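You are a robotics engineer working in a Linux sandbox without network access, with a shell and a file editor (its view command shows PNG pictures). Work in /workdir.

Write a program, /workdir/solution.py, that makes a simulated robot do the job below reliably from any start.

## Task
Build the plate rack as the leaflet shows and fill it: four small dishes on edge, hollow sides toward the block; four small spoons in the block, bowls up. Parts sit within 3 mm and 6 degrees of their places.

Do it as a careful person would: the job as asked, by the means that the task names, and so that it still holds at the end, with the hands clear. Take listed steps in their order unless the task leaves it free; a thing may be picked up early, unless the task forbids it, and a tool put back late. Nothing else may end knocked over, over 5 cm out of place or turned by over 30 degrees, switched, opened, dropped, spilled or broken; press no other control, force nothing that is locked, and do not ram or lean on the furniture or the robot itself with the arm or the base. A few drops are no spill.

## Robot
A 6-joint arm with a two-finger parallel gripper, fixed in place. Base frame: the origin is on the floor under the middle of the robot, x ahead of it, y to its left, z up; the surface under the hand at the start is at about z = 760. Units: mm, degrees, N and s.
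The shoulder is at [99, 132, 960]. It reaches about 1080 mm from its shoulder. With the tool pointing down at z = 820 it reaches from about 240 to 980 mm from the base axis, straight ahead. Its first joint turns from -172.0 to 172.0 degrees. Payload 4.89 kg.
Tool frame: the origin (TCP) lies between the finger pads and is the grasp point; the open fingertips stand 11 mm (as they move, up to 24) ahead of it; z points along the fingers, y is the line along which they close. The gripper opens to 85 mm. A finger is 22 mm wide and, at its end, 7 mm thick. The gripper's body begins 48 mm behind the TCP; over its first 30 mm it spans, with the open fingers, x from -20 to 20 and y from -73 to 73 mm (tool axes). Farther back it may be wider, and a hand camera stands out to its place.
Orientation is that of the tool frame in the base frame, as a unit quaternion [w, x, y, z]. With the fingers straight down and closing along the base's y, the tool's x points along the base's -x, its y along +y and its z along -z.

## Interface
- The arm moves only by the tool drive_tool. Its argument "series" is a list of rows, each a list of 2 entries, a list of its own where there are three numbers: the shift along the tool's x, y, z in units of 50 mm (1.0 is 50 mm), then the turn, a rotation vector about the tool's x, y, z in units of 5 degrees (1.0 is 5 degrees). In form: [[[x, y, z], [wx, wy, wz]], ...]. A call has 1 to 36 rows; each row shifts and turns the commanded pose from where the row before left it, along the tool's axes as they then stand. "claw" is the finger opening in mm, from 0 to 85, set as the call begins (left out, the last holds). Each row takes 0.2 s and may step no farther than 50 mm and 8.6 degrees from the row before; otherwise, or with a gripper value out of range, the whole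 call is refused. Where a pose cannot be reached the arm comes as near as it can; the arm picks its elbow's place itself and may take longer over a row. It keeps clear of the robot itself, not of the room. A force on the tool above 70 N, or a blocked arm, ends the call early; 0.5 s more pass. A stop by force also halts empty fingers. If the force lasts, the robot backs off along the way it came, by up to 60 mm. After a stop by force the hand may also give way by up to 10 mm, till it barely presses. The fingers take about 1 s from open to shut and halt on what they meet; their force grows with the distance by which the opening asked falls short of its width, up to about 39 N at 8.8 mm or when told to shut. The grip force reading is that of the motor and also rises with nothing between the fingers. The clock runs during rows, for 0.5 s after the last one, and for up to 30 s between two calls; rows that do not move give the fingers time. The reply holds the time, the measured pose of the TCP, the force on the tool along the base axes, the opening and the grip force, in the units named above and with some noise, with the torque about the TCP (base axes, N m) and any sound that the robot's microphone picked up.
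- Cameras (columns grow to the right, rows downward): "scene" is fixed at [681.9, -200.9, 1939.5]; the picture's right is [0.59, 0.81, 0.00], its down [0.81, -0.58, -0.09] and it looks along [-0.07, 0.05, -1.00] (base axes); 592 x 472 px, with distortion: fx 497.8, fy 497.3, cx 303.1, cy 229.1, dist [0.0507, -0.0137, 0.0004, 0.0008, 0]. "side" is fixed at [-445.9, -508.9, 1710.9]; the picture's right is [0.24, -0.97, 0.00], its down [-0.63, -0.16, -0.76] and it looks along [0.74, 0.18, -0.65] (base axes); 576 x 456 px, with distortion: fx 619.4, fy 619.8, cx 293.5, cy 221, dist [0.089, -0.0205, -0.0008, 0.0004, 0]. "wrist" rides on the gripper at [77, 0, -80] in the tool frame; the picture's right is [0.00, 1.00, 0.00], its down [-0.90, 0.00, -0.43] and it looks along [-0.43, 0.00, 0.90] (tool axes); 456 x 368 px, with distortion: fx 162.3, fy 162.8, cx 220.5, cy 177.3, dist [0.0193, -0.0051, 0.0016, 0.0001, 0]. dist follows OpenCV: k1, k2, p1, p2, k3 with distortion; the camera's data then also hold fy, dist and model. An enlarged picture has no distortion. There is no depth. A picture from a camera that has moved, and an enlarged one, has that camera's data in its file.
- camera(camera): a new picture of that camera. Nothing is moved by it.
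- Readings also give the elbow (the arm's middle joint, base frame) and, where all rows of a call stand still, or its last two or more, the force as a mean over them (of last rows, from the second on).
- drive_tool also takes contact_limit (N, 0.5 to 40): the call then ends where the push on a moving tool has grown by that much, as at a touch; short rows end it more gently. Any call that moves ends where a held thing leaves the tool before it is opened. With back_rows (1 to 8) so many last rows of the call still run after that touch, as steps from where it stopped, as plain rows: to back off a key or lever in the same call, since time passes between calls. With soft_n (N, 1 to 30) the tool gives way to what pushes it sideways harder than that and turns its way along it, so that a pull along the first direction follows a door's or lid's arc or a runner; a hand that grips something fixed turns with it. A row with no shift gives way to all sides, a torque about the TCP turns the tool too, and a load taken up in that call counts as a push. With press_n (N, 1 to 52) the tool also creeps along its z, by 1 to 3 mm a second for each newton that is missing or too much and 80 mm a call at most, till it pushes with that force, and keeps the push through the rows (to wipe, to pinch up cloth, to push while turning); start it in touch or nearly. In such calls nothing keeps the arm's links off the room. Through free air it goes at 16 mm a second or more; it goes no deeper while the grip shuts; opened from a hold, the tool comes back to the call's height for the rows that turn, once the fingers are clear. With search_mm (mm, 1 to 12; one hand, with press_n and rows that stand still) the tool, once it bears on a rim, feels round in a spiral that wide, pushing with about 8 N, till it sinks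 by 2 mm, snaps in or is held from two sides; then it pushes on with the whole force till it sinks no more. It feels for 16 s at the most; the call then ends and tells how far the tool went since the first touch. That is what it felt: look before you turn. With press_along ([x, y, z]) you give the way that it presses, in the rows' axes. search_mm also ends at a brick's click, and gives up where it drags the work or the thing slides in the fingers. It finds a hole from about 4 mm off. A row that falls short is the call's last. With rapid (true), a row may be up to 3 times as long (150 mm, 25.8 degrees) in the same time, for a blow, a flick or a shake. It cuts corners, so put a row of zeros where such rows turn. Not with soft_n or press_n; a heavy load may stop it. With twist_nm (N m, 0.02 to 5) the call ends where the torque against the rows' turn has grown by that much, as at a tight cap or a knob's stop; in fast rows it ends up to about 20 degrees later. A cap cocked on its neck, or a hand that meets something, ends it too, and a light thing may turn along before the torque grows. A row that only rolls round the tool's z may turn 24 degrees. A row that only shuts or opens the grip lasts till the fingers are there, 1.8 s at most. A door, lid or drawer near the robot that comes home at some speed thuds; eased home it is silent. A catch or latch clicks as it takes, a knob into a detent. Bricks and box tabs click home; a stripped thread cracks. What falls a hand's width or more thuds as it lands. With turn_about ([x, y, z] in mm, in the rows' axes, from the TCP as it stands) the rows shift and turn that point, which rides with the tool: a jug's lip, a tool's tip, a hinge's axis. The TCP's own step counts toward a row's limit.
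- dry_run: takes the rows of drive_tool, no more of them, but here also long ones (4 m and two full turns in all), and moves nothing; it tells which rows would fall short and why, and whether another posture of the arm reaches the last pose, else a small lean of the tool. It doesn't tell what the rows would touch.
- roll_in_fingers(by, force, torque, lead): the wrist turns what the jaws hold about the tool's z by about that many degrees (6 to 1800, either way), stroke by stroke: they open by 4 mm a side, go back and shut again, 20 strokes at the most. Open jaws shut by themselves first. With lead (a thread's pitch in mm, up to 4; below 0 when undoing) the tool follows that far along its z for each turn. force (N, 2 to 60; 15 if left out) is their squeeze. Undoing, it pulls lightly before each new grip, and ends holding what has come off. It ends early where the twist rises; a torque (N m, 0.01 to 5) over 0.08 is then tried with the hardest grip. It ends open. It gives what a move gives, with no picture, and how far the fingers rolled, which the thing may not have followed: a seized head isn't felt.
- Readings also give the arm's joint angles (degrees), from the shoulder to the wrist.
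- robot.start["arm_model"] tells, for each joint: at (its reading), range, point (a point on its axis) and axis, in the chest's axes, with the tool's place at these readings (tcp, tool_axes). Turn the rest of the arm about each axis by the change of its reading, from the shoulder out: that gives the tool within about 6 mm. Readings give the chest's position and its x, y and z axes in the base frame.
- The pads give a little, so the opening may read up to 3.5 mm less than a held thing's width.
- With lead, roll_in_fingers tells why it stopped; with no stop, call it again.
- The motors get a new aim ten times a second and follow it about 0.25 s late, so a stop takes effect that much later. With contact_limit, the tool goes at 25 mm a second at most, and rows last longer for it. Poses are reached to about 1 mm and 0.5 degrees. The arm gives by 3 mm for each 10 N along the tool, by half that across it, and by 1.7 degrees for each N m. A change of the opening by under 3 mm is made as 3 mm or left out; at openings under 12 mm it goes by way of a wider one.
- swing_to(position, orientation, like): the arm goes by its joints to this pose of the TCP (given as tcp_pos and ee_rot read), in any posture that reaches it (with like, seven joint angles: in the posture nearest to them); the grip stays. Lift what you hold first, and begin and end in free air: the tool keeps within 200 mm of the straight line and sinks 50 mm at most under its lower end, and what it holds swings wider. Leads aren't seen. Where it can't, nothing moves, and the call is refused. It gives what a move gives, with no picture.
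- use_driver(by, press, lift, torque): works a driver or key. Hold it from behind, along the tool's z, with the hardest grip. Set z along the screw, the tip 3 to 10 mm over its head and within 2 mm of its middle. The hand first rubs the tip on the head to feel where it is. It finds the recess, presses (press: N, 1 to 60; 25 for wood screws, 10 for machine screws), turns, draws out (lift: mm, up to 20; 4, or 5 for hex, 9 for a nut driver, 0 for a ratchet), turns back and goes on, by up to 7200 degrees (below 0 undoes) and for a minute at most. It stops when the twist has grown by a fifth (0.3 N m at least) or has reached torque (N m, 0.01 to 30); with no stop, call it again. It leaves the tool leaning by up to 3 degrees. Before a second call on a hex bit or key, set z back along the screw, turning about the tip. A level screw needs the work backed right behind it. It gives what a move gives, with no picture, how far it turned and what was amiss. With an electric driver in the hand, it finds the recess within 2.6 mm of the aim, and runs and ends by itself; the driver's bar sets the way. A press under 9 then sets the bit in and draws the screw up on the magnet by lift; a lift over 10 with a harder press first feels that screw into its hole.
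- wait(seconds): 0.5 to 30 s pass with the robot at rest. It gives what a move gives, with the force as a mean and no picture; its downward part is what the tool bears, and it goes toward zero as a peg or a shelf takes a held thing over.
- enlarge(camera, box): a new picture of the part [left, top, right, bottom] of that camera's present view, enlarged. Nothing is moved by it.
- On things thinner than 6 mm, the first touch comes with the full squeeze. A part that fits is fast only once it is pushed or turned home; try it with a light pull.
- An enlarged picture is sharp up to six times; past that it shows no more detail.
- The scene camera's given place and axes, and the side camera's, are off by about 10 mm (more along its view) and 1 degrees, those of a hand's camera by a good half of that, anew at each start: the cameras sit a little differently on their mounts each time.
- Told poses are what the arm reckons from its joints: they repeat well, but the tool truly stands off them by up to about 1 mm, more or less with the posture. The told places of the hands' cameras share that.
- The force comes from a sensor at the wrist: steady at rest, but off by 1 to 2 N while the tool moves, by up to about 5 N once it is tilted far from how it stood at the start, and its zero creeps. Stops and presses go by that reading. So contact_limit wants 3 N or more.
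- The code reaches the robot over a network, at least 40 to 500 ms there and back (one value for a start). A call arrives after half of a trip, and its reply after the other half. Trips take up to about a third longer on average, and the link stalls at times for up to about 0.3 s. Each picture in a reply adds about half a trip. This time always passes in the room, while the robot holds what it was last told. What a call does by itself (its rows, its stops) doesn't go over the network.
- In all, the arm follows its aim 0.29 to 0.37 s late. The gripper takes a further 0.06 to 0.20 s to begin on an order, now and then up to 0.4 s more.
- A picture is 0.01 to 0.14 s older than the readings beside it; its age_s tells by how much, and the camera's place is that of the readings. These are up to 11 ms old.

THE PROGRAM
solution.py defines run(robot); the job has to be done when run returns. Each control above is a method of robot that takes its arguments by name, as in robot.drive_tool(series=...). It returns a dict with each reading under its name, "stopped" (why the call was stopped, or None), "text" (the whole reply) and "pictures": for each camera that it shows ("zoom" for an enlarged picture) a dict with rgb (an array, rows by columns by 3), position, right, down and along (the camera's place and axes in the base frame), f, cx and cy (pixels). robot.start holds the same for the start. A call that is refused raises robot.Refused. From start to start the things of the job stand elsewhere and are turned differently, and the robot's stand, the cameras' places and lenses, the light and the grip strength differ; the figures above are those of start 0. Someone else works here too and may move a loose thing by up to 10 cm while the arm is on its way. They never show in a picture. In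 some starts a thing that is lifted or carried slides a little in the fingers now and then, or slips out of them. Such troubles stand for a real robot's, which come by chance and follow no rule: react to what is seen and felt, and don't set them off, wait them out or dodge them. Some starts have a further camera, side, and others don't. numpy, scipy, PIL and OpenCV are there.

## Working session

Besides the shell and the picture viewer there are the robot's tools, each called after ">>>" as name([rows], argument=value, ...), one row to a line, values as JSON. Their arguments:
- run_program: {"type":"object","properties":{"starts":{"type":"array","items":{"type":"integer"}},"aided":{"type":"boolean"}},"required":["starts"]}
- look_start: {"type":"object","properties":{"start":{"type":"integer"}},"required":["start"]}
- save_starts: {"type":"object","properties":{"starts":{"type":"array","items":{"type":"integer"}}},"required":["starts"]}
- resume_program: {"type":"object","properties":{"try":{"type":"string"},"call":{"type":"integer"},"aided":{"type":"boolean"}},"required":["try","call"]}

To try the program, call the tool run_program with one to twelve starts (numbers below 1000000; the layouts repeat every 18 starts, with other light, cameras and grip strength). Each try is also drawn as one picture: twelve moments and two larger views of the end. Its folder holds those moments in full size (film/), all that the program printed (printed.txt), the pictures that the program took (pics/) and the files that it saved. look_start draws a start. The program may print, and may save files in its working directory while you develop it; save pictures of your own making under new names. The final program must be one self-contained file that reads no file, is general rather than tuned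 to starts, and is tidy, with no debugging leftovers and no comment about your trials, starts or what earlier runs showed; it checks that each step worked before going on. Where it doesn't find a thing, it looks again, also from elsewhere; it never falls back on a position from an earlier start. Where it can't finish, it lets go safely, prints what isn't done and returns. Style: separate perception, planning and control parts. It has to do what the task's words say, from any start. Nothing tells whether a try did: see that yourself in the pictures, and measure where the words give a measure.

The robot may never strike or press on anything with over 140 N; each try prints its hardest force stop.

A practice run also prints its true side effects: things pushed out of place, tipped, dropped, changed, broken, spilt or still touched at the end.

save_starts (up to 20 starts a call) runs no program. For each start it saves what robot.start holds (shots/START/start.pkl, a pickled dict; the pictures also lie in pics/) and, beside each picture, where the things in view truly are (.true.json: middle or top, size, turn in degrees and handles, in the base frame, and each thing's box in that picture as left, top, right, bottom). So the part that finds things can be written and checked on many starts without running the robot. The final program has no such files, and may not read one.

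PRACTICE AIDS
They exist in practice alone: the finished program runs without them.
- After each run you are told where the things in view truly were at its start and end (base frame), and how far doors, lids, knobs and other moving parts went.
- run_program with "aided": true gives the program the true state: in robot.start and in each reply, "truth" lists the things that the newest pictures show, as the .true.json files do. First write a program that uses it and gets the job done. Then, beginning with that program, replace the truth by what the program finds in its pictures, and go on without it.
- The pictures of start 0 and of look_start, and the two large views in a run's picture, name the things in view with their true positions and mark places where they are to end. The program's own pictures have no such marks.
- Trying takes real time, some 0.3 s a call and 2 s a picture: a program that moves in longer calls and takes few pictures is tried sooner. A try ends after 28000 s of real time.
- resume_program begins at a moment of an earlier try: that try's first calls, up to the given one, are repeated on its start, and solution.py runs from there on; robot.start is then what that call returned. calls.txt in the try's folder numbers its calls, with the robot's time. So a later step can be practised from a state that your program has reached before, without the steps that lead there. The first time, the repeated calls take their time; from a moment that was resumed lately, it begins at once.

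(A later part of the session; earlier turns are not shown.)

```bash
cd /workdir; ls; ls src dev; wc -l src/*; cat src/00_geometry.py src/10_parts.py src/15_hand.py
```

```text
dev
mont.py
pics
runs
shots
solution.py
src
start0
tab.py
dev:
ba.py
body10.py
body11.py
cal3.pkl
e1.py
e10.py
e11.py
e12.py
e2.py
e3.py
e4.py
e5.py
e6.py
e7.py
e8.py
e9.py
embed.py
feas.py
fit.py
he0.npy
head.py
hooks.py
kin.py
lib0.py
lib1.py
mk.sh
ortho.py
t1.py
t2.py
t3.py
t4.py
t5.py
t6.py
t7.py
t8.py
t9.py
tools.py

src:
00_geometry.py
10_parts.py
15_hand.py
20_perception.py
22_search.py
30_planning.py
40_control.py
  108 src/00_geometry.py
  133 src/10_parts.py
   21 src/15_hand.py
  163 src/20_perception.py
  136 src/22_search.py
  276 src/30_planning.py
  110 src/40_control.py
  947 total
"""Builds the plate rack of the leaflet and fills it with four dishes and four spoons.

Lengths are in mm, angles in degrees, forces in N.  A pose is a 4 x 4 matrix; without
further words it is given in the robot's base frame.
"""
import itertools
from functools import cached_property
from typing import NamedTuple

import cv2
import numpy as np
from scipy import fft, ndimage
from scipy.optimize import least_squares
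from scipy.spatial.transform import Rotation

TABLE = 760

# ----------------------------------------------------------------------------------------
# Geometry
# ----------------------------------------------------------------------------------------

EX, EY, UP = np.eye(3)


def unit(vector):
    vector = np.asarray(vector, float)
    return vector / np.linalg.norm(vector, axis=-1, keepdims=True)


def pose(rotation=np.eye(3), place=(0, 0, 0)):
    result = np.eye(4)
    result[:3, :3] = rotation
    result[:3, 3] = place
    return result


def rotation(vector):
    """The matrix of a rotation vector in degrees."""
    return cv2.Rodrigues(np.radians(np.asarray(vector, float)))[0]


def rotation_vector(matrix):
    return Rotation.from_matrix(matrix[:3, :3]).as_rotvec(degrees=True)


def shift(*vector):
    return pose(place=np.ravel(vector))


def turn(axis, degrees):
    return pose(rotation(unit(axis) * degrees))


def nudge(six):
    """The pose of three shifts and a rotation vector."""
    return pose(rotation(six[3:]), six[:3])


def inverse(a):
    return pose(a[:3, :3].T, -a[:3, :3].T @ a[:3, 3])


def apply(a, points):
    return np.asarray(points, float) @ a[:3, :3].T + a[:3, 3]


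def frame(place, z, x):
    """A pose whose z axis is z and whose x axis is as near to x as can be."""
    z = unit(z)
    x = unit(np.asarray(x, float) - z * np.dot(x, z))
    return pose(np.c_[x, np.cross(z, x), z], place)


def heading(degrees):
    return np.array([np.cos(np.radians(degrees)), np.sin(np.radians(degrees)), 0.0])


def bearing(vector):
    return np.degrees(np.arctan2(vector[1], vector[0]))


def level(vector):
    return unit([vector[0], vector[1], 0.0])


def angle_between(a, b):
    return np.degrees(np.arccos(np.clip(np.dot(unit(a), unit(b)), -1, 1)))


def apart(a, b):
    """The distance and the angle between two poses."""
    return np.linalg.norm(a[:3, 3] - b[:3, 3]), np.linalg.norm(rotation_vector(inverse(a) @ b))


def blend(a, b, share):
    spin = rotation_vector(inverse(a) @ b)
    return pose(a[:3, :3] @ rotation(spin * share), a[:3, 3] + share * (b[:3, 3] - a[:3, 3]))


def corners(*ranges):
    return np.array(list(itertools.product(*ranges)), float)


def line(a, b, step, spin):
    """Poses from a to b that are at most this step and this turn apart."""
    distance, angle = apart(a, b)
    count = int(max(1, np.ceil(distance / step), np.ceil(angle / spin)))
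    return [blend(a, b, (i + 1) / count) for i in range(count)]


# ----------------------------------------------------------------------------------------
# The parts: their outlines, their bulk and their places on the rack
# ----------------------------------------------------------------------------------------
# An outline has one row for each spot on an edge: place, direction, and a wire's radius.


def polyline(points, step, radius=0.0, closed=False):
    points, rows = np.asarray(points, float), []
    for a, b in zip(points, np.roll(points, -1, 0) if closed else points[1:]):
        count = max(1, round(np.linalg.norm(b - a) / step))
        rows += [np.r_[a + (b - a) * (i + 0.5) / count, unit(b - a), radius] for i in range(count)]
    return np.array(rows)


def arc(centre, first, second, count, begin=0, end=360, radius=0.0):
    """Part of the ellipse with the half axes first and second."""
    angles = np.radians(begin + (np.arange(count) + 0.5) / count * (end - begin))[:, None]
    cos, sin = np.cos(angles), np.sin(angles)
    return np.c_[centre + cos * first + sin * second, unit(cos * second - sin * first), np.full(count, radius)]


def rectangle(centre, half_x, half_y, step):
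    signs = np.array([[-1, -1, 0], [1, -1, 0], [1, 1, 0], [-1, 1, 0]])
    return polyline(centre + signs * [half_x, half_y, 0], step, closed=True)


def moved_outline(a, rows):
    return np.c_[apply(a, rows[:, :3]), rows[:, 3:6] @ a[:3, :3].T, rows[:, 6]]


def balls(points, radius):
    return np.c_[points, np.full(len(points), float(radius))]


def beads(a, b, count, radius):
    return balls(np.linspace(a, b, count), radius)


def moved_balls(a, spheres):
    return np.c_[apply(a, spheres[:, :3]), spheres[:, 3]]


class Solid(NamedTuple):
    """A box, or a cylinder about z if it is a disc."""
    pose: np.ndarray
    half: tuple
    disc: bool = False


class Kind:
    """A kind of thing: its outline, solids for when it stands, and balls for when it is carried."""

    def __init__(self, name, outline, solids, spheres=None, twin=None):
        self.name, self.outline, self.solids, self.balls = name, outline, solids, spheres
        self.twins = [np.eye(4)] if twin is None else [np.eye(4), turn(twin, 180)]
        self.middle = (outline[:, :3].min(0) + outline[:, :3].max(0)) / 2

    def hull(self, where, margin=0.0):
        """The corners of a box round a thing of this kind."""
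        points = self.outline[:, :3]
        return apply(where, corners(*zip(points.min(0) - margin, points.max(0) + margin)))

    def bulk(self, where):
        return [solid._replace(pose=where @ solid.pose) for solid in self.solids]


# The base: origin in the middle of its top, x toward the dowels.
BASE_HEIGHT, HOLE_RADIUS, HOLE_DEPTH, DOWEL_X, DOWEL_HEIGHT = 20, 3.2, 14, 90, 12
DIVIDER_ROW = (-125, -95, -65, -35, -5)
HOLES = np.array([[x, y, 0.0] for y in (-58, 58) for x in DIVIDER_ROW])
BASE_EDGE = rectangle((0, 0, 0), 150, 75, 9)
BASE = Kind('base', np.concatenate([BASE_EDGE] + [arc(at, HOLE_RADIUS * EX, HOLE_RADIUS * EY, 8) for at in HOLES]),
            [Solid(shift(0, 0, -6), (150, 75, 14))])

# A divider: origin in the middle of its top bar, x along the bar, legs down.
WIRE, LEG, CROSSBAR = 2.8, 127, 78
DIVIDER = Kind('divider', np.r_[
    polyline([[-48, 0, 0], [48, 0, 0]], 5, WIRE),
    polyline([[-54, 0, -CROSSBAR], [54, 0, -CROSSBAR]], 6, WIRE),
    polyline([[-58, 0, -11], [-58, 0, 5 - LEG]], 6, WIRE),
    polyline([[58, 0, -11], [58, 0, 5 - LEG]], 6, WIRE),
    arc([48, 0, -10], 10 * EX, 10 * UP, 3, 0, 90, WIRE),
    arc([-48, 0, -10], 10 * EX, 10 * UP, 3, 90, 180, WIRE)],
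    [Solid(shift(0, 0, -62), (61, 3, 65))],
    balls(corners([-58, -29, 0, 29, 58], [0], [0, -25, -50, -75, -100, -122]), 5), UP)
SOCKETS = Solid(shift(0, 0, -118), (70, 18, 10))

# The block: origin in the middle of its top, x along its row of slots.
BLOCK_HEIGHT, BLOCK_WIDTH, SLOT_DEPTH = 60, 40, 44
SLOT_ROW = (-45, -15, 15, 45)
BLOCK = Kind('block', np.concatenate(
    [rectangle((0, 0, 0), 60, 20, 4)] + [rectangle((x, 0, 0), 2.5, 6.3, 3) for x in SLOT_ROW]),
    [Solid(shift(0, 0, -30), (60, 20, 30))],
    balls(corners([-52, -26, 0, 26, 52], [-12, 12], [-8, -30, -52]), 12), UP)

# A dish: origin in the middle of its rim, z out of the hollow.
RIM, BRIM, FLOOR, DISH_HEIGHT = 70.5, 58.5, 51, 18
DISH = Kind('dish', arc([0, 0, -0.7], 69.8 * EX, 69.8 * EY, 90),
            [Solid(shift(0, 0, -9), (RIM, RIM, 9), True)],
            np.r_[balls(arc([0, 0, -2], 66 * EX, 66 * EY, 20)[:, :3], 6),
                  balls(arc([0, 0, -10], 44 * EX, 44 * EY, 12)[:, :3], 10)])

# A spoon: origin in its middle, x toward the bowl, z across its flat.
SPOON_END, HANDLE_WIDTH = 68, 11
SPOON = Kind('spoon', np.concatenate(
    [polyline([[30, 3.5 * s, 1], [-12, 5.5 * s, 1], [-65.5, 5.5 * s, 1], [-68, 3.5 * s, 1], [-68, 0, 1]], 3)
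     for s in (1, -1)] + [arc([48.5, 0, 0], 19.5 * EX, 13 * EY, 28, -155, 155)]),
    [Solid(shift(-19, 0, 0), (49, 5.5, 1.5)), Solid(shift(48.5, 0, 0), (19.5, 13, 3))],
    np.r_[balls(corners(range(-63, 40, 14), [0], [0]), 6), balls(corners([42, 56], [0], [0]), 13)], EX)

# The leaflet on its stand: origin in the middle of its foot, x to its right, y toward its back.
SHEET, LEAFLET_HEIGHT = turn(EX, 63.2), 266
LEAFLET = Kind('leaflet', moved_outline(SHEET, np.concatenate(
    [rectangle((0, 148.5, 0), 210, 148.5, 12), rectangle((125.5, 64, 0), 25.5, 52, 6)]
    + [polyline([[-202, y, 0], [202, y, 0]], 12) for y in (139, 267)])),
    [Solid(SHEET @ shift(0, 148.5, -3), (214, 151, 6)), Solid(shift(0, 170, 110), (210, 40, 110))])


class Place:
    """Where on the base the leaflet wants a part."""

    def __init__(self, kind, where):
        self.kind, self.pose = kind, where


# The leaflet's steps, in their order.
STEPS = [
    [Place(DIVIDER, frame([x, 0, LEG - HOLE_DEPTH], UP, EY)) for x in DIVIDER_ROW],
    [Place(BLOCK, frame([DOWEL_X, 0, BLOCK_HEIGHT], UP, EY))],
    [Place(DISH, frame([x + 22.7, 0, RIM], EX, UP)) for x in DIVIDER_ROW[:-1]],
    [Place(SPOON, frame([DOWEL_X, y, BLOCK_HEIGHT - SLOT_DEPTH + SPOON_END], EY, UP)) for y in SLOT_ROW]]


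# ----------------------------------------------------------------------------------------
# The hand, in the tool's axes
# ----------------------------------------------------------------------------------------

TOOL_DOWN = pose(np.diag([-1.0, 1.0, -1.0]))
HAND_CAMERA = frame([77, 0, -80], [-0.4305, 0, 0.9026], EY)
PALM = np.r_[beads([0, 0, -262], [0, 0, -92], 8, 43),
             beads([0, -48, -66], [0, 48, -66], 7, 23),
             beads([0, -22, -38], [0, 22, -38], 3, 17),
             beads([45, 0, -118], [80, 0, -92], 2, 32)]


def fingertip(opening):
    """How far the fingertips stand ahead of the tool's origin: they swing on links."""
    return np.sqrt(57.5 ** 2 - (opening / 2 - 5.6) ** 2) - 32.9


def fingers(opening):
    return balls(corners([-5, 5], [-opening / 2 - 5, opening / 2 + 5], fingertip(opening) - np.arange(8, 50, 12)), 8.5)
```

```bash
cd /workdir; cat src/20_perception.py src/22_search.py
```

```text
# ----------------------------------------------------------------------------------------
# Perception: cameras, and outlines fitted to the edges in their pictures
# ----------------------------------------------------------------------------------------


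def sample(image, pixels):
    pixels = pixels.astype(np.float32)
    return cv2.remap(image, pixels[..., 0], pixels[..., 1], cv2.INTER_LINEAR, borderMode=cv2.BORDER_CONSTANT)


def gradients(rgb):
    """The slopes of brightness and colour along a picture's columns and rows."""
    light = np.sqrt(cv2.GaussianBlur(rgb.astype(np.float32), (0, 0), 0.8) + 4)
    mix = (2 * light - light.mean(2, keepdims=True)) / np.float32(np.sqrt(3))
    return [cv2.Sobel(mix, cv2.CV_32F, dx, 1 - dx, ksize=3) / 8 for dx in (1, 0)]


class View:
    """A picture with its camera's pose; one from the hand also knows the tool's pose and opening."""

    def __init__(self, picture, eye, tool=None, opening=0.0):
        self.rgb = np.ascontiguousarray(np.asarray(picture['rgb'])[..., :3])
        self.eye, self.tool, self.opening = eye, tool, opening
        self.size = np.array(self.rgb.shape[1::-1])
        self.focal = np.array([picture['f'], picture.get('fy', picture['f'])])
        self.centre = np.array([picture['cx'], picture['cy']])
        self.lens = np.asarray(picture.get('dist', np.zeros(5)), float)

    @cached_property
    def slopes(self):
        return gradients(self.rgb)

    def project(self, points):
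        local = apply(inverse(self.eye), points)
        flat = local[..., :2] / np.maximum(local[..., 2:], 1.0)
        if self.lens.any():
            k1, k2, p1, p2, k3 = self.lens
            x, y = flat[..., 0], flat[..., 1]
            square = np.minimum(x * x + y * y, 4.0)
            gain = 1 + square * (k1 + square * (k2 + square * k3))
            flat = np.stack([x * gain + 2 * p1 * x * y + p2 * (square + 2 * x * x),
                             y * gain + 2 * p2 * x * y + p1 * (square + 2 * y * y)], -1)
        return self.centre + self.focal * flat

    def on_plane(self, pixels, plane):
        """Where the pixels' rays meet the x-y plane of a pose."""
        flat = (np.atleast_2d(pixels) - self.centre) / self.focal
        if self.lens.any():
            flat = cv2.undistortPoints(flat[:, None], np.eye(3), self.lens)[:, 0]
        rays = np.c_[flat, np.ones(len(flat))] @ self.eye[:3, :3].T
        lengths = (plane[:3, 3] - self.eye[:3, 3]) @ plane[:3, 2] / (rays @ plane[:3, 2])
        return self.eye[:3, 3] + rays * lengths[:, None]

    def shows(self, points):
        """Which points are in the picture and not behind the fingers."""
        pixels = self.project(points)
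        shown = (pixels > 2).all(-1) & (pixels < self.size - 3).all(-1)
        shown &= unit(points - self.eye[:3, 3]) @ self.eye[:3, 2] > 0.3
        if self.tool is None:
            return shown
        local, eye = (apply(inverse(self.tool), p) for p in (points, self.eye[:3, 3]))
        for x in (13, 6, 0, -6, -12):
            share = (x - eye[0]) / np.minimum(local[..., 0] - eye[0], -1e-6)
            crossing = eye + share[..., None] * (local - eye)
            back = fingertip(self.opening) - crossing[..., 2]
            aside = np.abs(crossing[..., 1]) - self.opening / 2
            thickness = np.interp(back, [6, 8, 36, 42, 50], [9.5, 16, 18, 40, 70])
            shown &= ~((share < 1) & (back > -2) & (aside < thickness) & ((aside > -1.5) | (back > 36)))
        return shown


def edge_strength(slope_x, slope_y, normals, floor):
    """From 0 to 1, how clearly the slopes run across an edge and not along it."""
    x, y = normals[..., :1], normals[..., 1:]
    across = np.linalg.norm(slope_x * x + slope_y * y, axis=-1)
    along = np.linalg.norm(slope_y * x - slope_x * y, axis=-1)
    excess = np.maximum(across - along, 0)
    return 0.9 * excess ** 2 / (excess ** 2 + floor ** 2) + 0.1 * np.minimum(excess, 1)


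def nearby_edges(view, rows, reach, keep=5):
    """For the shown rows of a placed outline: which they are, the way across them, and the
    offsets and strengths of the best edges along that way."""
    points, tangents, radii = rows[:, :3], rows[:, 3:6], rows[:, 6:]
    across = np.cross(tangents, unit(points - view.eye[:3, 3]))
    sines = np.linalg.norm(across, axis=1)
    across /= sines[:, None] + 1e-9
    shown = (sines > 0.12) & view.shows(points + across * radii) & view.shows(points - across * radii)
    points, tangents, radii, across = points[shown], tangents[shown], radii[shown], across[shown]
    if not shown.any():
        return shown, across, np.zeros((0, keep)), np.zeros((0, keep))
    pixels = view.project(points)
    along = unit(view.project(points + 0.1 * tangents) - pixels)[:, None]
    normals = along[..., ::-1] * [1, -1]
    scales = ((view.project(points + 0.1 * across) - pixels) * normals[:, 0]).sum(1, keepdims=True) / 0.1
    step = min(0.7 / np.median(np.abs(scales)), reach / 3)
    offsets = np.arange(-np.ceil(reach / step) - 1, np.ceil(reach / step) + 2) * step

    def strength(aside):
        spots = pixels[:, None] + (scales * (offsets + aside))[..., None] * normals
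        slopes = [sum(sample(slope, spots + k * along) for k in (-2, 0, 2)) / 3 for slope in view.slopes]
        return edge_strength(*slopes, normals, 0.15)

    profile = np.sqrt(strength(radii) * strength(-radii)) if radii.any() else strength(0)
    before, here, after = profile[:, :-2], profile[:, 1:-1], profile[:, 2:]
    peaks = np.where((here > before) & (here >= after), here, 0)
    best = np.argsort(-peaks * (1 - 0.2 * np.abs(offsets[1:-1]) / reach), axis=1)[:, :keep]
    before, here, after, peaks = (np.take_along_axis(a, best, 1) for a in (before, here, after, peaks))
    between = np.clip(0.5 * (before - after) / np.minimum(before - 2 * here + after, -1e-9), -0.5, 0.5)
    return shown, across, offsets[1:-1][best] + step * between, peaks


class Fit(NamedTuple):
    """A pose, the share of the shown outline that lies on edges there, and how much was shown."""
    pose: np.ndarray
    quality: float
    shown: int


def fit(views, outline, guess, spread, reaches=(8, 3, 1.5), tolerance=0.5, about=None):
    """Moves an outline onto the pictures' edges.

    The spread tells how far the guess may be off, as three shifts and three turns in the axes
    of the pose 'about' (the guess itself if there is none).
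    """
    about = guess if about is None else about
    own = inverse(about) @ guess
    outline = moved_outline(own, outline)
    basis = np.diag(np.asarray(spread, float))[np.asarray(spread) > 0]
    state, identity, chance = np.zeros(len(basis)), np.eye(len(basis)), np.random.default_rng(0)
    for reach in reaches:
        rows = moved_outline(about @ nudge(state @ basis), outline)
        motions = np.stack([apply(about @ nudge((state + 1e-3 * e) @ basis), outline[:, :3]) - rows[:, :3]
                            for e in identity], -1) / 1e-3
        found = [nearby_edges(view, rows, reach) for view in views]
        slopes = np.concatenate([np.einsum('ni,nik->nk', across, motions[shown]) for shown, across, _, _ in found])
        offsets = np.concatenate([edges[2] for edges in found]) + (slopes @ state)[:, None]
        weights = np.concatenate([edges[3] for edges in found])
        if len(slopes) < 8 or weights.sum() < 1:
            return Fit(guess, 0.0, len(slopes))

        def support(states, width):
            return weights * np.exp(-0.5 * (((states @ slopes.T)[:, :, None] - offsets) / width) ** 2)

        def merit(states, width):
            return support(states, width).max(2).sum(1) - (states ** 2).sum(1)

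        width, states = max(tolerance, reach / 10), state[None]
        if reach != reaches[-1]:
            picks = chance.choice(offsets.size, (500, len(basis)), p=(weights / weights.sum()).ravel())
            a, b = slopes[picks // offsets.shape[1]], offsets.ravel()[picks][..., None]
            drawn = np.linalg.solve(a.transpose(0, 2, 1) @ a + identity * width ** 2, a.transpose(0, 2, 1) @ b)
            states = np.r_[states, drawn[..., 0]]
            states = states[np.argsort(-merit(states, 2 * width))[:24]]
        for soft in width * np.array([2, 1.5, 1, 1, 1, 1]):
            backing = support(states, soft)
            weight, offset = backing.max(2), offsets[np.arange(len(offsets)), backing.argmax(2)]
            normal = (slopes.T * weight[:, None]) @ slopes + 2 * soft ** 2 * identity
            states = np.linalg.solve(normal, ((weight * offset) @ slopes)[..., None])[..., 0]
        state = states[np.argmax(merit(states, width))]
    return Fit(about @ nudge(state @ basis) @ own, support(state[None], width).max(2).mean(), len(slopes))


class Survey:
    """Pictures laid onto level planes round a spot, where outlines are sought at any place and turn."""

    CELL = 2.5

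    def __init__(self, views, centre, radius):
        self.views, self.spectra = views, {}
        self.count = fft.next_fast_len(int(2 * radius / self.CELL))
        self.corner = np.asarray(centre[:2], float) - self.count * self.CELL / 2

    def spectrum(self, height):
        """The transform of the edges on one plane, as complex numbers with twice their direction."""
        if height not in self.spectra:
            few = self.count // 6
            steps = ((np.arange(few) + 0.5) * self.count / few - 0.5) * self.CELL
            x, y = np.meshgrid(self.corner[0] + steps, self.corner[1] + steps)
            points = np.dstack([x, y, np.full_like(x, height)])
            total, cover = np.zeros((self.count, self.count), np.complex64), 0.15
            for view in self.views:
                squareness = unit(view.eye[:3, 3] - points)[..., 2]
                pixels, weight = (cv2.resize(a.astype(np.float32), total.shape)
                                  for a in (view.project(points), view.shows(points) * squareness ** 3))
                slope_x, slope_y = gradients(sample(view.rgb, pixels))
                field = (slope_x + 1j * slope_y) ** 2 @ np.ones(3, np.float32)
                total += weight * field / (np.abs(field) + 0.03)
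                cover += weight
            self.spectra[height] = fft.fft2(total / cover)
        return self.spectra[height]

    def candidates(self, outline, rest, turns, count):
        """The likeliest poses of an outline that lies as 'rest' tells, turned about the vertical.

        Edges that run on beyond the outline's ends count against it.
        """
        rows = moved_outline(rest, outline)
        rows = rows[np.abs(rows[:, 5]) < 0.3]
        heights = np.round(np.round((rows[:, 2] - rest[2, 3]) / 12) * 12 + rest[2, 3])
        length, scores = np.ptp(rows[:, 0]) + 8, []
        for degrees in turns:
            product = 0
            for height in np.unique(heights):
                template = np.zeros((self.count, self.count), np.complex64)
                for offset, weight in ((0, 1), (length, -0.25), (-length, -0.25)):
                    layer = moved_outline(turn(UP, degrees) @ shift(offset, 0, 0), rows[heights == height])
                    cells = np.round(layer[:, :2] / self.CELL).astype(int) % self.count
                    np.add.at(template, (cells[:, 1], cells[:, 0]), weight * (layer[:, 4] - 1j * layer[:, 3]) ** 2)
                product = product + self.spectrum(height) * fft.fft2(template).conj()
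            scores.append(fft.ifft2(product).real)
        scores = np.array(scores)
        best = scores.max(0)
        peaks = np.argwhere(best == ndimage.maximum_filter(best, 9))
        peaks = peaks[np.argsort(-best[tuple(peaks.T)])[:count]]
        return [shift(*self.corner + self.CELL * np.array([column, row]), 0)
                @ turn(UP, turns[scores[:, row, column].argmax()]) @ rest for row, column in peaks]


class Lie(NamedTuple):
    """A way to lie on the table: the pose above it, the turns to try, and how loosely the pose holds."""
    pose: np.ndarray
    turns: range
    spread: tuple


LIES = {
    BASE: [Lie(shift(0, 0, BASE_HEIGHT), range(0, 180, 3), (4, 4, 0, 0, 0, 2))],
    LEAFLET: [Lie(np.eye(4), range(-180, 180, 4), (15, 4, 0, 0, 0, 2))],
    DIVIDER: [Lie(shift(0, 0, 134), range(0, 180, 5), (5, 4, 3, 3, 1, 2))],
    BLOCK: [Lie(shift(0, 0, 64), range(0, 180, 5), (4, 4, 4, 4, 4, 3))],
    DISH: [Lie(shift(0, 0, 25), range(1), (3, 3, 3, 4, 4, 0))],
    SPOON: [Lie(shift(0, 0, 19), range(0, 360, 5), (4, 3, 3, 0, 2, 3))]}


def find(survey, kind, table, count):
    """The best fits of a kind of thing in a survey, the surest first, none of them twice."""
    results = []
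    for lie in LIES[kind]:
        for guess in survey.candidates(kind.outline, shift(0, 0, table) @ lie.pose, lie.turns, 2 * count + 6):
            points = apply(guess, kind.outline[:, :3])
            views = [view for view in survey.views if view.shows(points).mean() > 0.3]
            if views:
                result = fit(views, kind.outline, guess, lie.spread, (10, 5, 3), 1.2)
                results.append(result._replace(quality=result.quality / (1 + 0.15 * len(points) / max(result.shown, 1))))
    found, room = [], 0.7 * np.ptp(kind.outline[:, 1]) + 8
    for result in sorted(results, key=lambda result: -result.quality):
        if all(np.linalg.norm(result.pose[:2, 3] - other.pose[:2, 3]) > room for other in found):
            found.append(result)
    return found


def hole_sightings(view, base):
    """Those of the base's holes that show near their places, and their middles in the picture."""
    steps = np.linspace(-12, 12, 69)
    patch = np.dstack([*np.meshgrid(steps, steps), np.zeros((69, 69))])
    holes, pixels = [], []
    for hole in HOLES:
        if not view.shows(apply(base, hole + corners([-7, 7], [-7, 7], [0]))).all():
            continue
        red = sample(view.rgb[..., 0].astype(np.float32), view.project(apply(base, hole + patch)))
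        dark = np.clip((0.85 - red / max(np.median(red), 1)) / 0.35, 0, 1)
        middle = np.zeros(3)
        for radius in (8, 6, 5, 5):
            weight = dark * (np.linalg.norm(patch - middle, axis=2) < radius)
            middle = np.einsum('ij,ijk->k', weight, patch) / (weight.sum() + 1e-9)
        if 0.5 < weight.sum() * (steps[1] - steps[0]) ** 2 / (np.pi * HOLE_RADIUS ** 2) < 1.7:
            holes.append(hole)
            pixels.append(view.project(apply(base, hole + middle)))
    return np.array(holes), np.array(pixels)


def find_base(survey, table):
    """The base, turned the way that its holes tell, or None."""
    for result in find(survey, BASE, table, 1)[:4]:
        for where in (result.pose, result.pose @ turn(UP, 180)):
            if max(len(hole_sightings(view, where)[0]) for view in survey.views) >= 7:
                return where
    return None


def calibrate(sightings, base):
    """The camera's mount and the base's pose that explain the holes in several views, and the error left."""
    def poses(state):
        return HAND_CAMERA @ nudge(state[:6]), base @ nudge([*state[6:9], 0, 0, state[9]])

    def errors(state):
        mount, where = poses(state)
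        parts = [state[:6] / [30, 30, 30, 5, 5, 5]]
        for view, holes, pixels in sightings:
            view.eye = view.tool @ mount
            distance = np.linalg.norm(view.eye[:3, 3] - apply(where, holes.mean(0)))
            parts.append(((view.project(apply(where, holes)) - pixels) * distance / view.focal).ravel())
        return np.concatenate(parts)

    state = least_squares(errors, least_squares(errors, np.zeros(10)).x, loss='soft_l1', f_scale=0.3).x
    return *poses(state), np.percentile(np.abs(errors(state)), 90)
```

```bash
cd /workdir; cat src/30_planning.py src/40_control.py
```

```text
# ----------------------------------------------------------------------------------------
# Planning: the arm's postures, what is in its way, routes and grasps
# ----------------------------------------------------------------------------------------


class Kinematics:
    """The arm with its elbow up, from the model that the robot gives of itself.

    A posture is told by four angles: the first joint, the wrist's pitch and roll, and the last joint.
    """

    def __init__(self, start):
        model = start['arm_model']
        chest = pose(np.array(start['chest axes']).T, start['chest position'])
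        self.foot, shoulder, _, elbow, forearm, link, wrist = apply(chest, model['point'])
        left = chest[:3, :3] @ model['axis'][1]
        self.shoulder_side, self.elbow_side, self.wrist_side = np.array([shoulder, elbow, wrist]) @ left - self.foot @ left
        self.upper_arm = np.linalg.norm(np.cross(elbow - shoulder, left))
        self.forearm = np.linalg.norm(np.cross(forearm - elbow, left))
        pointing = chest[:3, :3] @ model['axis'][6]
        self.link = np.linalg.norm(np.cross(wrist - link, pointing))
        self.hand = (apply(chest, model['tcp']) - link) @ pointing
        self.low, self.high = np.delete(np.array(model['range']), 2, 0).T
        self.stand = [Solid(shift(self.foot - 50 * UP), (72, 72, 120), True),
                      Solid(shift(self.foot - [110, 0, 260]), (210, 130, 100))]

    @staticmethod
    def attitude(angles):
        swing, pitch, roll, spin = angles
        return turn(UP, swing) @ turn(EY, -pitch) @ turn(EX, roll) @ TOOL_DOWN @ turn(UP, spin)

    def posture(self, tool):
        """The four angles and the balls that cover the arm, or None if the pose is out of its range."""
        x, z = tool[:3, 0], tool[:3, 2]
        wrist = tool[:3, 3] - self.hand * z - self.foot
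        reach = np.hypot(wrist[0], wrist[1])
        if reach < self.wrist_side + 40:
            return None
        swing = bearing(wrist) - np.degrees(np.arcsin(self.wrist_side / reach))
        ahead, left = heading(swing), heading(swing + 90)
        roll = np.degrees(np.arcsin(np.clip(z @ left, -1, 1)))
        if abs(roll) > 70:
            return None
        link = unit(np.cross(z, left))
        pitch = bearing([link @ ahead, link[2]])
        spin = bearing([-link @ x, np.cross(link, z) @ x])
        joint = wrist - self.link * link
        span = np.hypot(joint @ ahead, joint[2])
        bend = (span ** 2 - self.upper_arm ** 2 - self.forearm ** 2) / (2 * self.upper_arm * self.forearm)
        if abs(bend) > np.cos(np.radians(16)):
            return None
        bend = np.arccos(bend)
        lean = np.arctan2(joint @ ahead, joint[2]) - np.arctan2(np.sin(bend), self.upper_arm / self.forearm + np.cos(bend))
        joints = np.array([swing, np.degrees(lean), np.degrees(bend), np.degrees(lean + bend) + pitch, 90 + roll, spin])
        if np.any(joints < self.low + 5) or np.any(joints > self.high - 5):
            return None
        elbow = self.upper_arm * (np.sin(lean) * ahead + np.cos(lean) * UP)
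        end = joint - (self.wrist_side - self.elbow_side) * left
        limbs = np.r_[beads(self.shoulder_side * left, elbow + self.shoulder_side * left, 9, 55),
                      beads(elbow + self.elbow_side * left, end, 11, 43),
                      beads(end - 22 * left, joint, 5, 44),
                      beads(joint - 22 * link, wrist, 4, 44)]
        return np.array([swing, pitch, roll, spin]), moved_balls(shift(self.foot), limbs)


def distances(spheres, solids):
    """How far each ball is from the nearest solid."""
    if not solids:
        return np.full(len(spheres), np.inf)
    poses = np.array([solid.pose for solid in solids])
    half = np.array([solid.half for solid in solids], float)
    discs = np.array([solid.disc for solid in solids])
    local = np.abs((spheres[:, :3] - poses[:, None, :3, 3]) @ poses[:, :3, :3])
    local[discs, :, 0] = np.hypot(local[discs, :, 0], local[discs, :, 1])
    local[discs, :, 1] = 0
    beyond = local - half[:, None]
    gaps = np.linalg.norm(np.maximum(beyond, 0), axis=2) + np.minimum(beyond.max(2), 0)
    return gaps.min(0) - spheres[:, 3]


def gap_between(first, second):
    apart_by = np.linalg.norm(first[:, None, :3] - second[None, :, :3], axis=2)
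    return (apart_by - first[:, None, 3] - second[None, :, 3]).min()


class Planner:
    """Judges poses and finds routes among the solids that it is given."""

    def __init__(self, kinematics, solids):
        self.kinematics, self.solids = kinematics, solids

    def clearance(self, tool, extras=None):
        """The least gap that the arm leaves, with further balls that ride with the tool."""
        posture = self.kinematics.posture(tool)
        if posture is None:
            return -np.inf
        limbs = posture[1]
        hand = moved_balls(tool, PALM if extras is None else np.r_[PALM, extras])
        return min(distances(np.r_[limbs[9:], hand], self.solids).min(),
                   distances(np.r_[limbs[16:], hand], self.kinematics.stand).min(),
                   gap_between(limbs[:20], hand[3:]),
                   gap_between(limbs[:9], np.r_[limbs[24:], hand[:3]]) + 10)

    def path(self, start, goal, height, bulge):
        """Poses that rise to the height, cross while the wrist turns, and sink, with eased corners."""
        ends = [self.kinematics.posture(tool) for tool in (start, goal)]
        a, b = start[:3, 3], goal[:3, 3]
        middle = (a + b) / 2 + bulge * level((a + b) / 2)
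        spin = apart(start, goal)[1] if None in ends else np.abs(ends[1][0] - ends[0][0])[1:].sum()
        keys = np.array([[*a, 0], [*a[:2], max(height, a[2]), 0], [*middle[:2], max(height, middle[2]), 0.5],
                         [*b[:2], max(height, b[2]), 1], [*b, 1]])
        steps = np.diff(keys, axis=0)
        times = np.r_[0, np.cumsum(np.maximum(np.linalg.norm(steps[:, :3], axis=1) / 38, steps[:, 3] * spin / 6))]
        marks = np.linspace(0, times[-1], int(np.ceil(times[-1])) + 1)
        keys = np.array([np.interp(marks, times + 1e-9 * np.arange(5), column) for column in keys.T]).T
        keys = ndimage.convolve1d(np.r_[keys, keys[-1:]], [0.25, 0.5, 0.25], axis=0, mode='nearest')
        poses = []
        for *place, share in keys:
            attitude = blend(start, goal, share) if None in ends else \
                self.kinematics.attitude(ends[0][0] + share * (ends[1][0] - ends[0][0]))
            poses.append(pose(attitude[:3, :3], place))
        return poses

    def routes(self, start, goal, extras):
        """Free routes between two poses, the short and roomy ones first."""
        limits = [max(self.clearance(tool, extras), -20) for tool in (start, goal)]
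        if limits[1] < -2:
            return
        top = max(start[2, 3], goal[2, 3])
        shapes = [(-np.inf, 0)] + [(top + rise, bulge) for bulge in (0, -90, 90) for rise in (0, 40, 80, 130, 200, 300)]
        tight = []
        for shape in shapes:
            poses = self.path(start, goal, *shape)
            checked = poses + [blend(a, b, 0.5) for a, b in zip([start] + poses, poses)]
            wanted = np.full(len(checked), 30.0)
            for end, limit in zip((start, goal), limits):
                aside = [np.hypot(*(tool - end)[:2, 3]) + 2 * apart(end, tool)[1] for tool in checked]
                wanted = np.minimum(wanted, limit + np.array(aside) / 4 - 2)
            gaps = np.array([self.clearance(tool, extras) for tool in checked])
            if np.all(gaps >= wanted):
                yield poses
            elif np.all(gaps >= np.minimum(wanted, 10)):
                tight.append((np.min(gaps - wanted), poses))
        for _, poses in sorted(tight, key=lambda entry: -entry[0]):
            yield poses

    def viewpoints(self, mount, target, distance, top, extras, sight=-UP):
        """Pairs of poses that see the target from two sides, the nearest to the wish first."""
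        slants = [(0, 0)] + [(degrees, way) for degrees in (20, 40) for way in range(0, 360, 45)]
        wishes = itertools.product((0, 180, 45, -45, 90, -90, 135, -135), slants)
        for spin, (degrees, way) in sorted(wishes, key=lambda wish: min(abs(wish[0]), 190 - abs(wish[0])) + 3 * wish[1][0]):
            middle = turn(heading(way), degrees) @ frame([0, 0, 0], sight, top) @ turn(UP, spin)
            pair = [view_pose(mount, target, distance, middle @ turn(EX, side)) for side in (14, -14)]
            if all(self.clearance(tool, extras) > 22 for tool in pair):
                yield pair


def view_pose(mount, target, distance, attitude):
    """The tool's pose that shows the target clear of the fingers, along the attitude's z."""
    axes = (attitude @ turn(EY, 6))[:3, :3]
    return pose(axes, target - distance * attitude[:3, 2] - axes @ mount[:3, 3])


class Thing:
    def __init__(self, kind, where):
        self.kind, self.pose = kind, where

    @property
    def middle(self):
        return apply(self.pose, self.kind.middle)


class Bench:
    """What is known of the table: the base with the parts on it, the leaflet, and the loose things."""

    def __init__(self):
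        self.table, self.base, self.leaflet = TABLE, None, None
        self.built, self.loose, self.fixtures = {}, [], []

    def missing(self, kind):
        return sum(place.kind is kind and place not in self.built for step in STEPS for place in step)

    def things(self, without=None):
        """The solids of all that stands up from the table."""
        if self.leaflet is None:
            return [Solid(shift(0, 0, self.table), (3000, 3000, LEAFLET_HEIGHT + 10))]
        solids = BASE.bulk(self.base) + LEAFLET.bulk(self.leaflet) + self.outskirts()
        for place, where in self.built.items():
            solids += place.kind.bulk(self.base @ where)
        return solids + [solid for thing in self.loose if thing is not without for solid in thing.kind.bulk(thing.pose)]

    def outskirts(self):
        """The table behind the leaflet and beyond the ends of the row of parts counts as cluttered."""
        row = [apply(inverse(self.leaflet), thing.middle)[0] for thing in self.loose] + [-350, 350]
        return [Solid(self.leaflet @ shift(x, y, 0), (500, 500, LEAFLET_HEIGHT))
                for x, y in ((min(row) - 650, 470), (max(row) + 615, 470), (0, 790))]

    def solids(self, without=None):
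        boards = Solid(shift(0, 0, self.table - 92), (3000, 3000, 100))
        return [boards] + self.fixtures + self.things(without)


class Grasp(NamedTuple):
    """The tool's pose on a thing, the thing's pose in the tool once it is lifted, and what speaks against it."""
    tool: np.ndarray
    held: np.ndarray
    opening: float
    cost: float


def firm_grasp(tool, opening, cost):
    return Grasp(tool, inverse(tool), opening, cost)


def divider_grasps(where):
    """On the top bar, leaning so that the camera sees the legs from the side."""
    for lean, pitch, way in itertools.product((20, -20), (0, 20, -20), (EX, -EX)):
        tool = turn(EX, lean) @ frame([0, 0, 0], -UP, way) @ turn(EY, pitch) @ shift(0, 0, -6)
        yield firm_grasp(tool, 20, abs(pitch) / 3)


def block_grasps(where):
    for pitch, offset, way in itertools.product((0, 20, -20), (0, 25, -25), (EX, -EX)):
        tool = frame([offset, 0, -4], -UP, way) @ turn(EY, pitch)
        yield firm_grasp(tool, 58, abs(pitch) / 4 + abs(offset) / 4)


def dish_grasps(where, tilt=48, opening=16):
    """Leaning outward, one finger low under the brim and one over it; the brim then turns flat to the pads."""
    sin, cos = np.sin(np.radians(tilt)), np.cos(np.radians(tilt))
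    middle = ((RIM + BRIM) * cos + 1.5 * sin) / 2
    depth = (DISH_HEIGHT - 1 - (middle + opening / 2 + 7) * sin) / cos
    for direction, side in itertools.product(range(0, 360, 12), (1, -1)):
        outward = heading(direction)
        along, across = -(sin * outward + cos * UP), cos * outward - sin * UP
        tool = frame(middle * across + (depth - fingertip(opening)) * along, along, side * np.cross(across, along))
        held = frame([0, -side, fingertip(2) + BRIM + 0.5], -side * EY, -UP)
        yield Grasp(tool, held, opening, -20 * (where[2, :3] @ outward))


def spoon_grasps(where, opening=19):
    """Leaning over the bowl, on the edges of the handle."""
    for tilt in (50, 55, 45, 60):
        along = rotation(EY * tilt) @ -UP
        tool = frame([-19, 0, 1] - fingertip(opening) * along, along, UP)
        yield firm_grasp(tool, opening, abs(tilt - 52) / 2)


GRASPS = {DIVIDER: divider_grasps, BLOCK: block_grasps, DISH: dish_grasps, SPOON: spoon_grasps}


def rate_delivery(planner, goal, held, opening):
    """The room that the arm has while it sets a held thing into the goal."""
    tool = goal @ inverse(held)
    return min(planner.clearance(shift(0, 0, 20) @ tool, fingers(opening)) + 10,
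               planner.clearance(tool) + 8, planner.clearance(shift(0, 0, 130) @ tool))


def plan_grasps(kinematics, bench, thing, place):
    """The grasps with which the thing can be brought to the place, as (merit, grasp, its pose on the base)."""
    planner, things, plans = Planner(kinematics, bench.solids(thing)), bench.things(thing), []
    for grasp in GRASPS[thing.kind](thing.pose):
        tool = thing.pose @ grasp.tool
        room = min(planner.clearance(tool) + 8, planner.clearance(tool @ shift(0, 0, -40)),
                   planner.clearance(shift(0, 0, 130) @ tool),
                   2 * distances(moved_balls(tool, fingers(grasp.opening)), things).min() + 16)
        for twin in place.kind.twins if room > 4 else []:
            goal = bench.base @ place.pose @ twin
            least = min(room, rate_delivery(planner, goal, grasp.held, grasp.opening), 28)
            if least > 4:
                first, last = (kinematics.posture(end)[0][1:] for end in (tool, goal @ inverse(grasp.held)))
                effort = np.abs(last - first).sum() / 50 + (abs(first[2]) + abs(last[2])) / 100
                plans.append((least - effort - grasp.cost, grasp, place.pose @ twin))
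    return sorted(plans, key=lambda plan: -plan[0])


# ----------------------------------------------------------------------------------------
# Control: the arm and its camera
# ----------------------------------------------------------------------------------------


class Mishap(Exception):
    """A step did not go as it should."""


class Arm:
    """Moves the tool and keeps track of the pose that it was last told to take."""

    def __init__(self, robot):
        self.robot, self.reading = robot, robot.start
        self.aim = self.tool

    @property
    def tool(self):
        w, x, y, z = self.reading['ee_rot']
        return pose(Rotation.from_quat([x, y, z, w]).as_matrix(), self.reading['tcp_pos'])

    @property
    def opening(self):
        return self.reading['width']

    def rows(self, poses):
        steps = [inverse(a) @ b for a, b in zip([self.aim] + poses, poses)]
        return [[(step[:3, 3] / 50).tolist(), (rotation_vector(step) / 5).tolist()] for step in steps]

    def can_follow(self, poses):
        every = len(poses) // 36 + 1
        reply = self.robot.dry_run(series=self.rows(poses[::-every][::-1]))
        return 'would fall short' not in reply

    def follow(self, poses, **options):
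        """Goes through the poses; tells whether nothing stopped the arm."""
        while poses:
            batch, poses = poses[:36], poses[36:]
            self.reading = self.robot.drive_tool(series=self.rows(batch), **options)
            if self.reading['stopped']:
                self.aim = self.tool
                return False
            self.aim = batch[-1]
        return True

    def travel(self, poses, **options):
        """A long move through free air that has to arrive."""
        for _ in range(3):
            rows = []
            for goal in poses:
                rows += line(rows[-1] if rows else self.aim, goal, 48, 8)
            if not self.follow(rows + rows[-1:], **options):
                raise Mishap(f'the arm was stopped: {self.reading["stopped"]}')
            distance, angle = apart(self.tool, poses[-1])
            if distance < 4 and angle < 2:
                self.aim = blend(self.aim, self.tool, 0.4)
                return
            self.aim, poses = self.tool, poses[-1:]
        raise Mishap('the arm fell short')

    def move(self, goal, step=20, **options):
        return self.follow(line(self.aim, goal, step, step / 4), **options)

    def touch(self, goal, force):
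        """Creeps toward the goal; tells whether something resisted with that force."""
        return not self.move(goal, 3, contact_limit=force)

    def settle(self, goal, points, tolerance=0.5):
        """Corrects the pose until these points of the tool are where the goal has them."""
        for _ in range(5):
            if np.linalg.norm(apply(goal, points) - apply(self.tool, points), axis=1).max() < tolerance:
                break
            self.aim = blend(self.aim, self.tool, 0.5)
            self.move(goal, 8)

    def grip(self, opening):
        self.follow([self.aim], claw=opening)
        self.follow([self.aim])


def told_eye(picture):
    return frame(picture['position'], picture['along'], picture['right'])


class Camera:
    """The camera on the hand, and where on the hand it is believed to sit."""

    def __init__(self, arm):
        self.arm, self.mount, self.offsets = arm, HAND_CAMERA, []
        self.whole = arm.robot.start['pictures'].get('wrist') or arm.robot.camera(camera='wrist')['pictures']['wrist']

    def pose_for(self, target, distance, along, top):
        """The tool's pose that shows the target in the middle, with this way upward in the picture."""
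        eye = frame(target - unit(along) * distance, along, np.cross(along, top))
        return eye @ inverse(self.mount)

    def look(self, points=None):
        """A new picture, enlarged to the points if some are given."""
        tool = self.arm.tool
        whole = View(self.whole, tool @ self.mount)
        pixels = whole.project(points) if points is not None else np.array([[0, 0], whole.size])
        low = np.clip(pixels.min(0) - 3, 0, whole.size - 40)
        high = np.clip(pixels.max(0) + 3, low + 40, whole.size)
        picture = self.arm.robot.enlarge(camera='wrist', box=[*map(float, low), *map(float, high)])['pictures']['zoom']
        exact = told_eye(picture) @ inverse(HAND_CAMERA)
        self.offsets.append(tool[:3, 3] - exact[:3, 3])
        exact = shift(np.mean(self.offsets[-12:], axis=0)) @ exact
        return View(picture, exact @ self.mount, exact, self.arm.opening)
```

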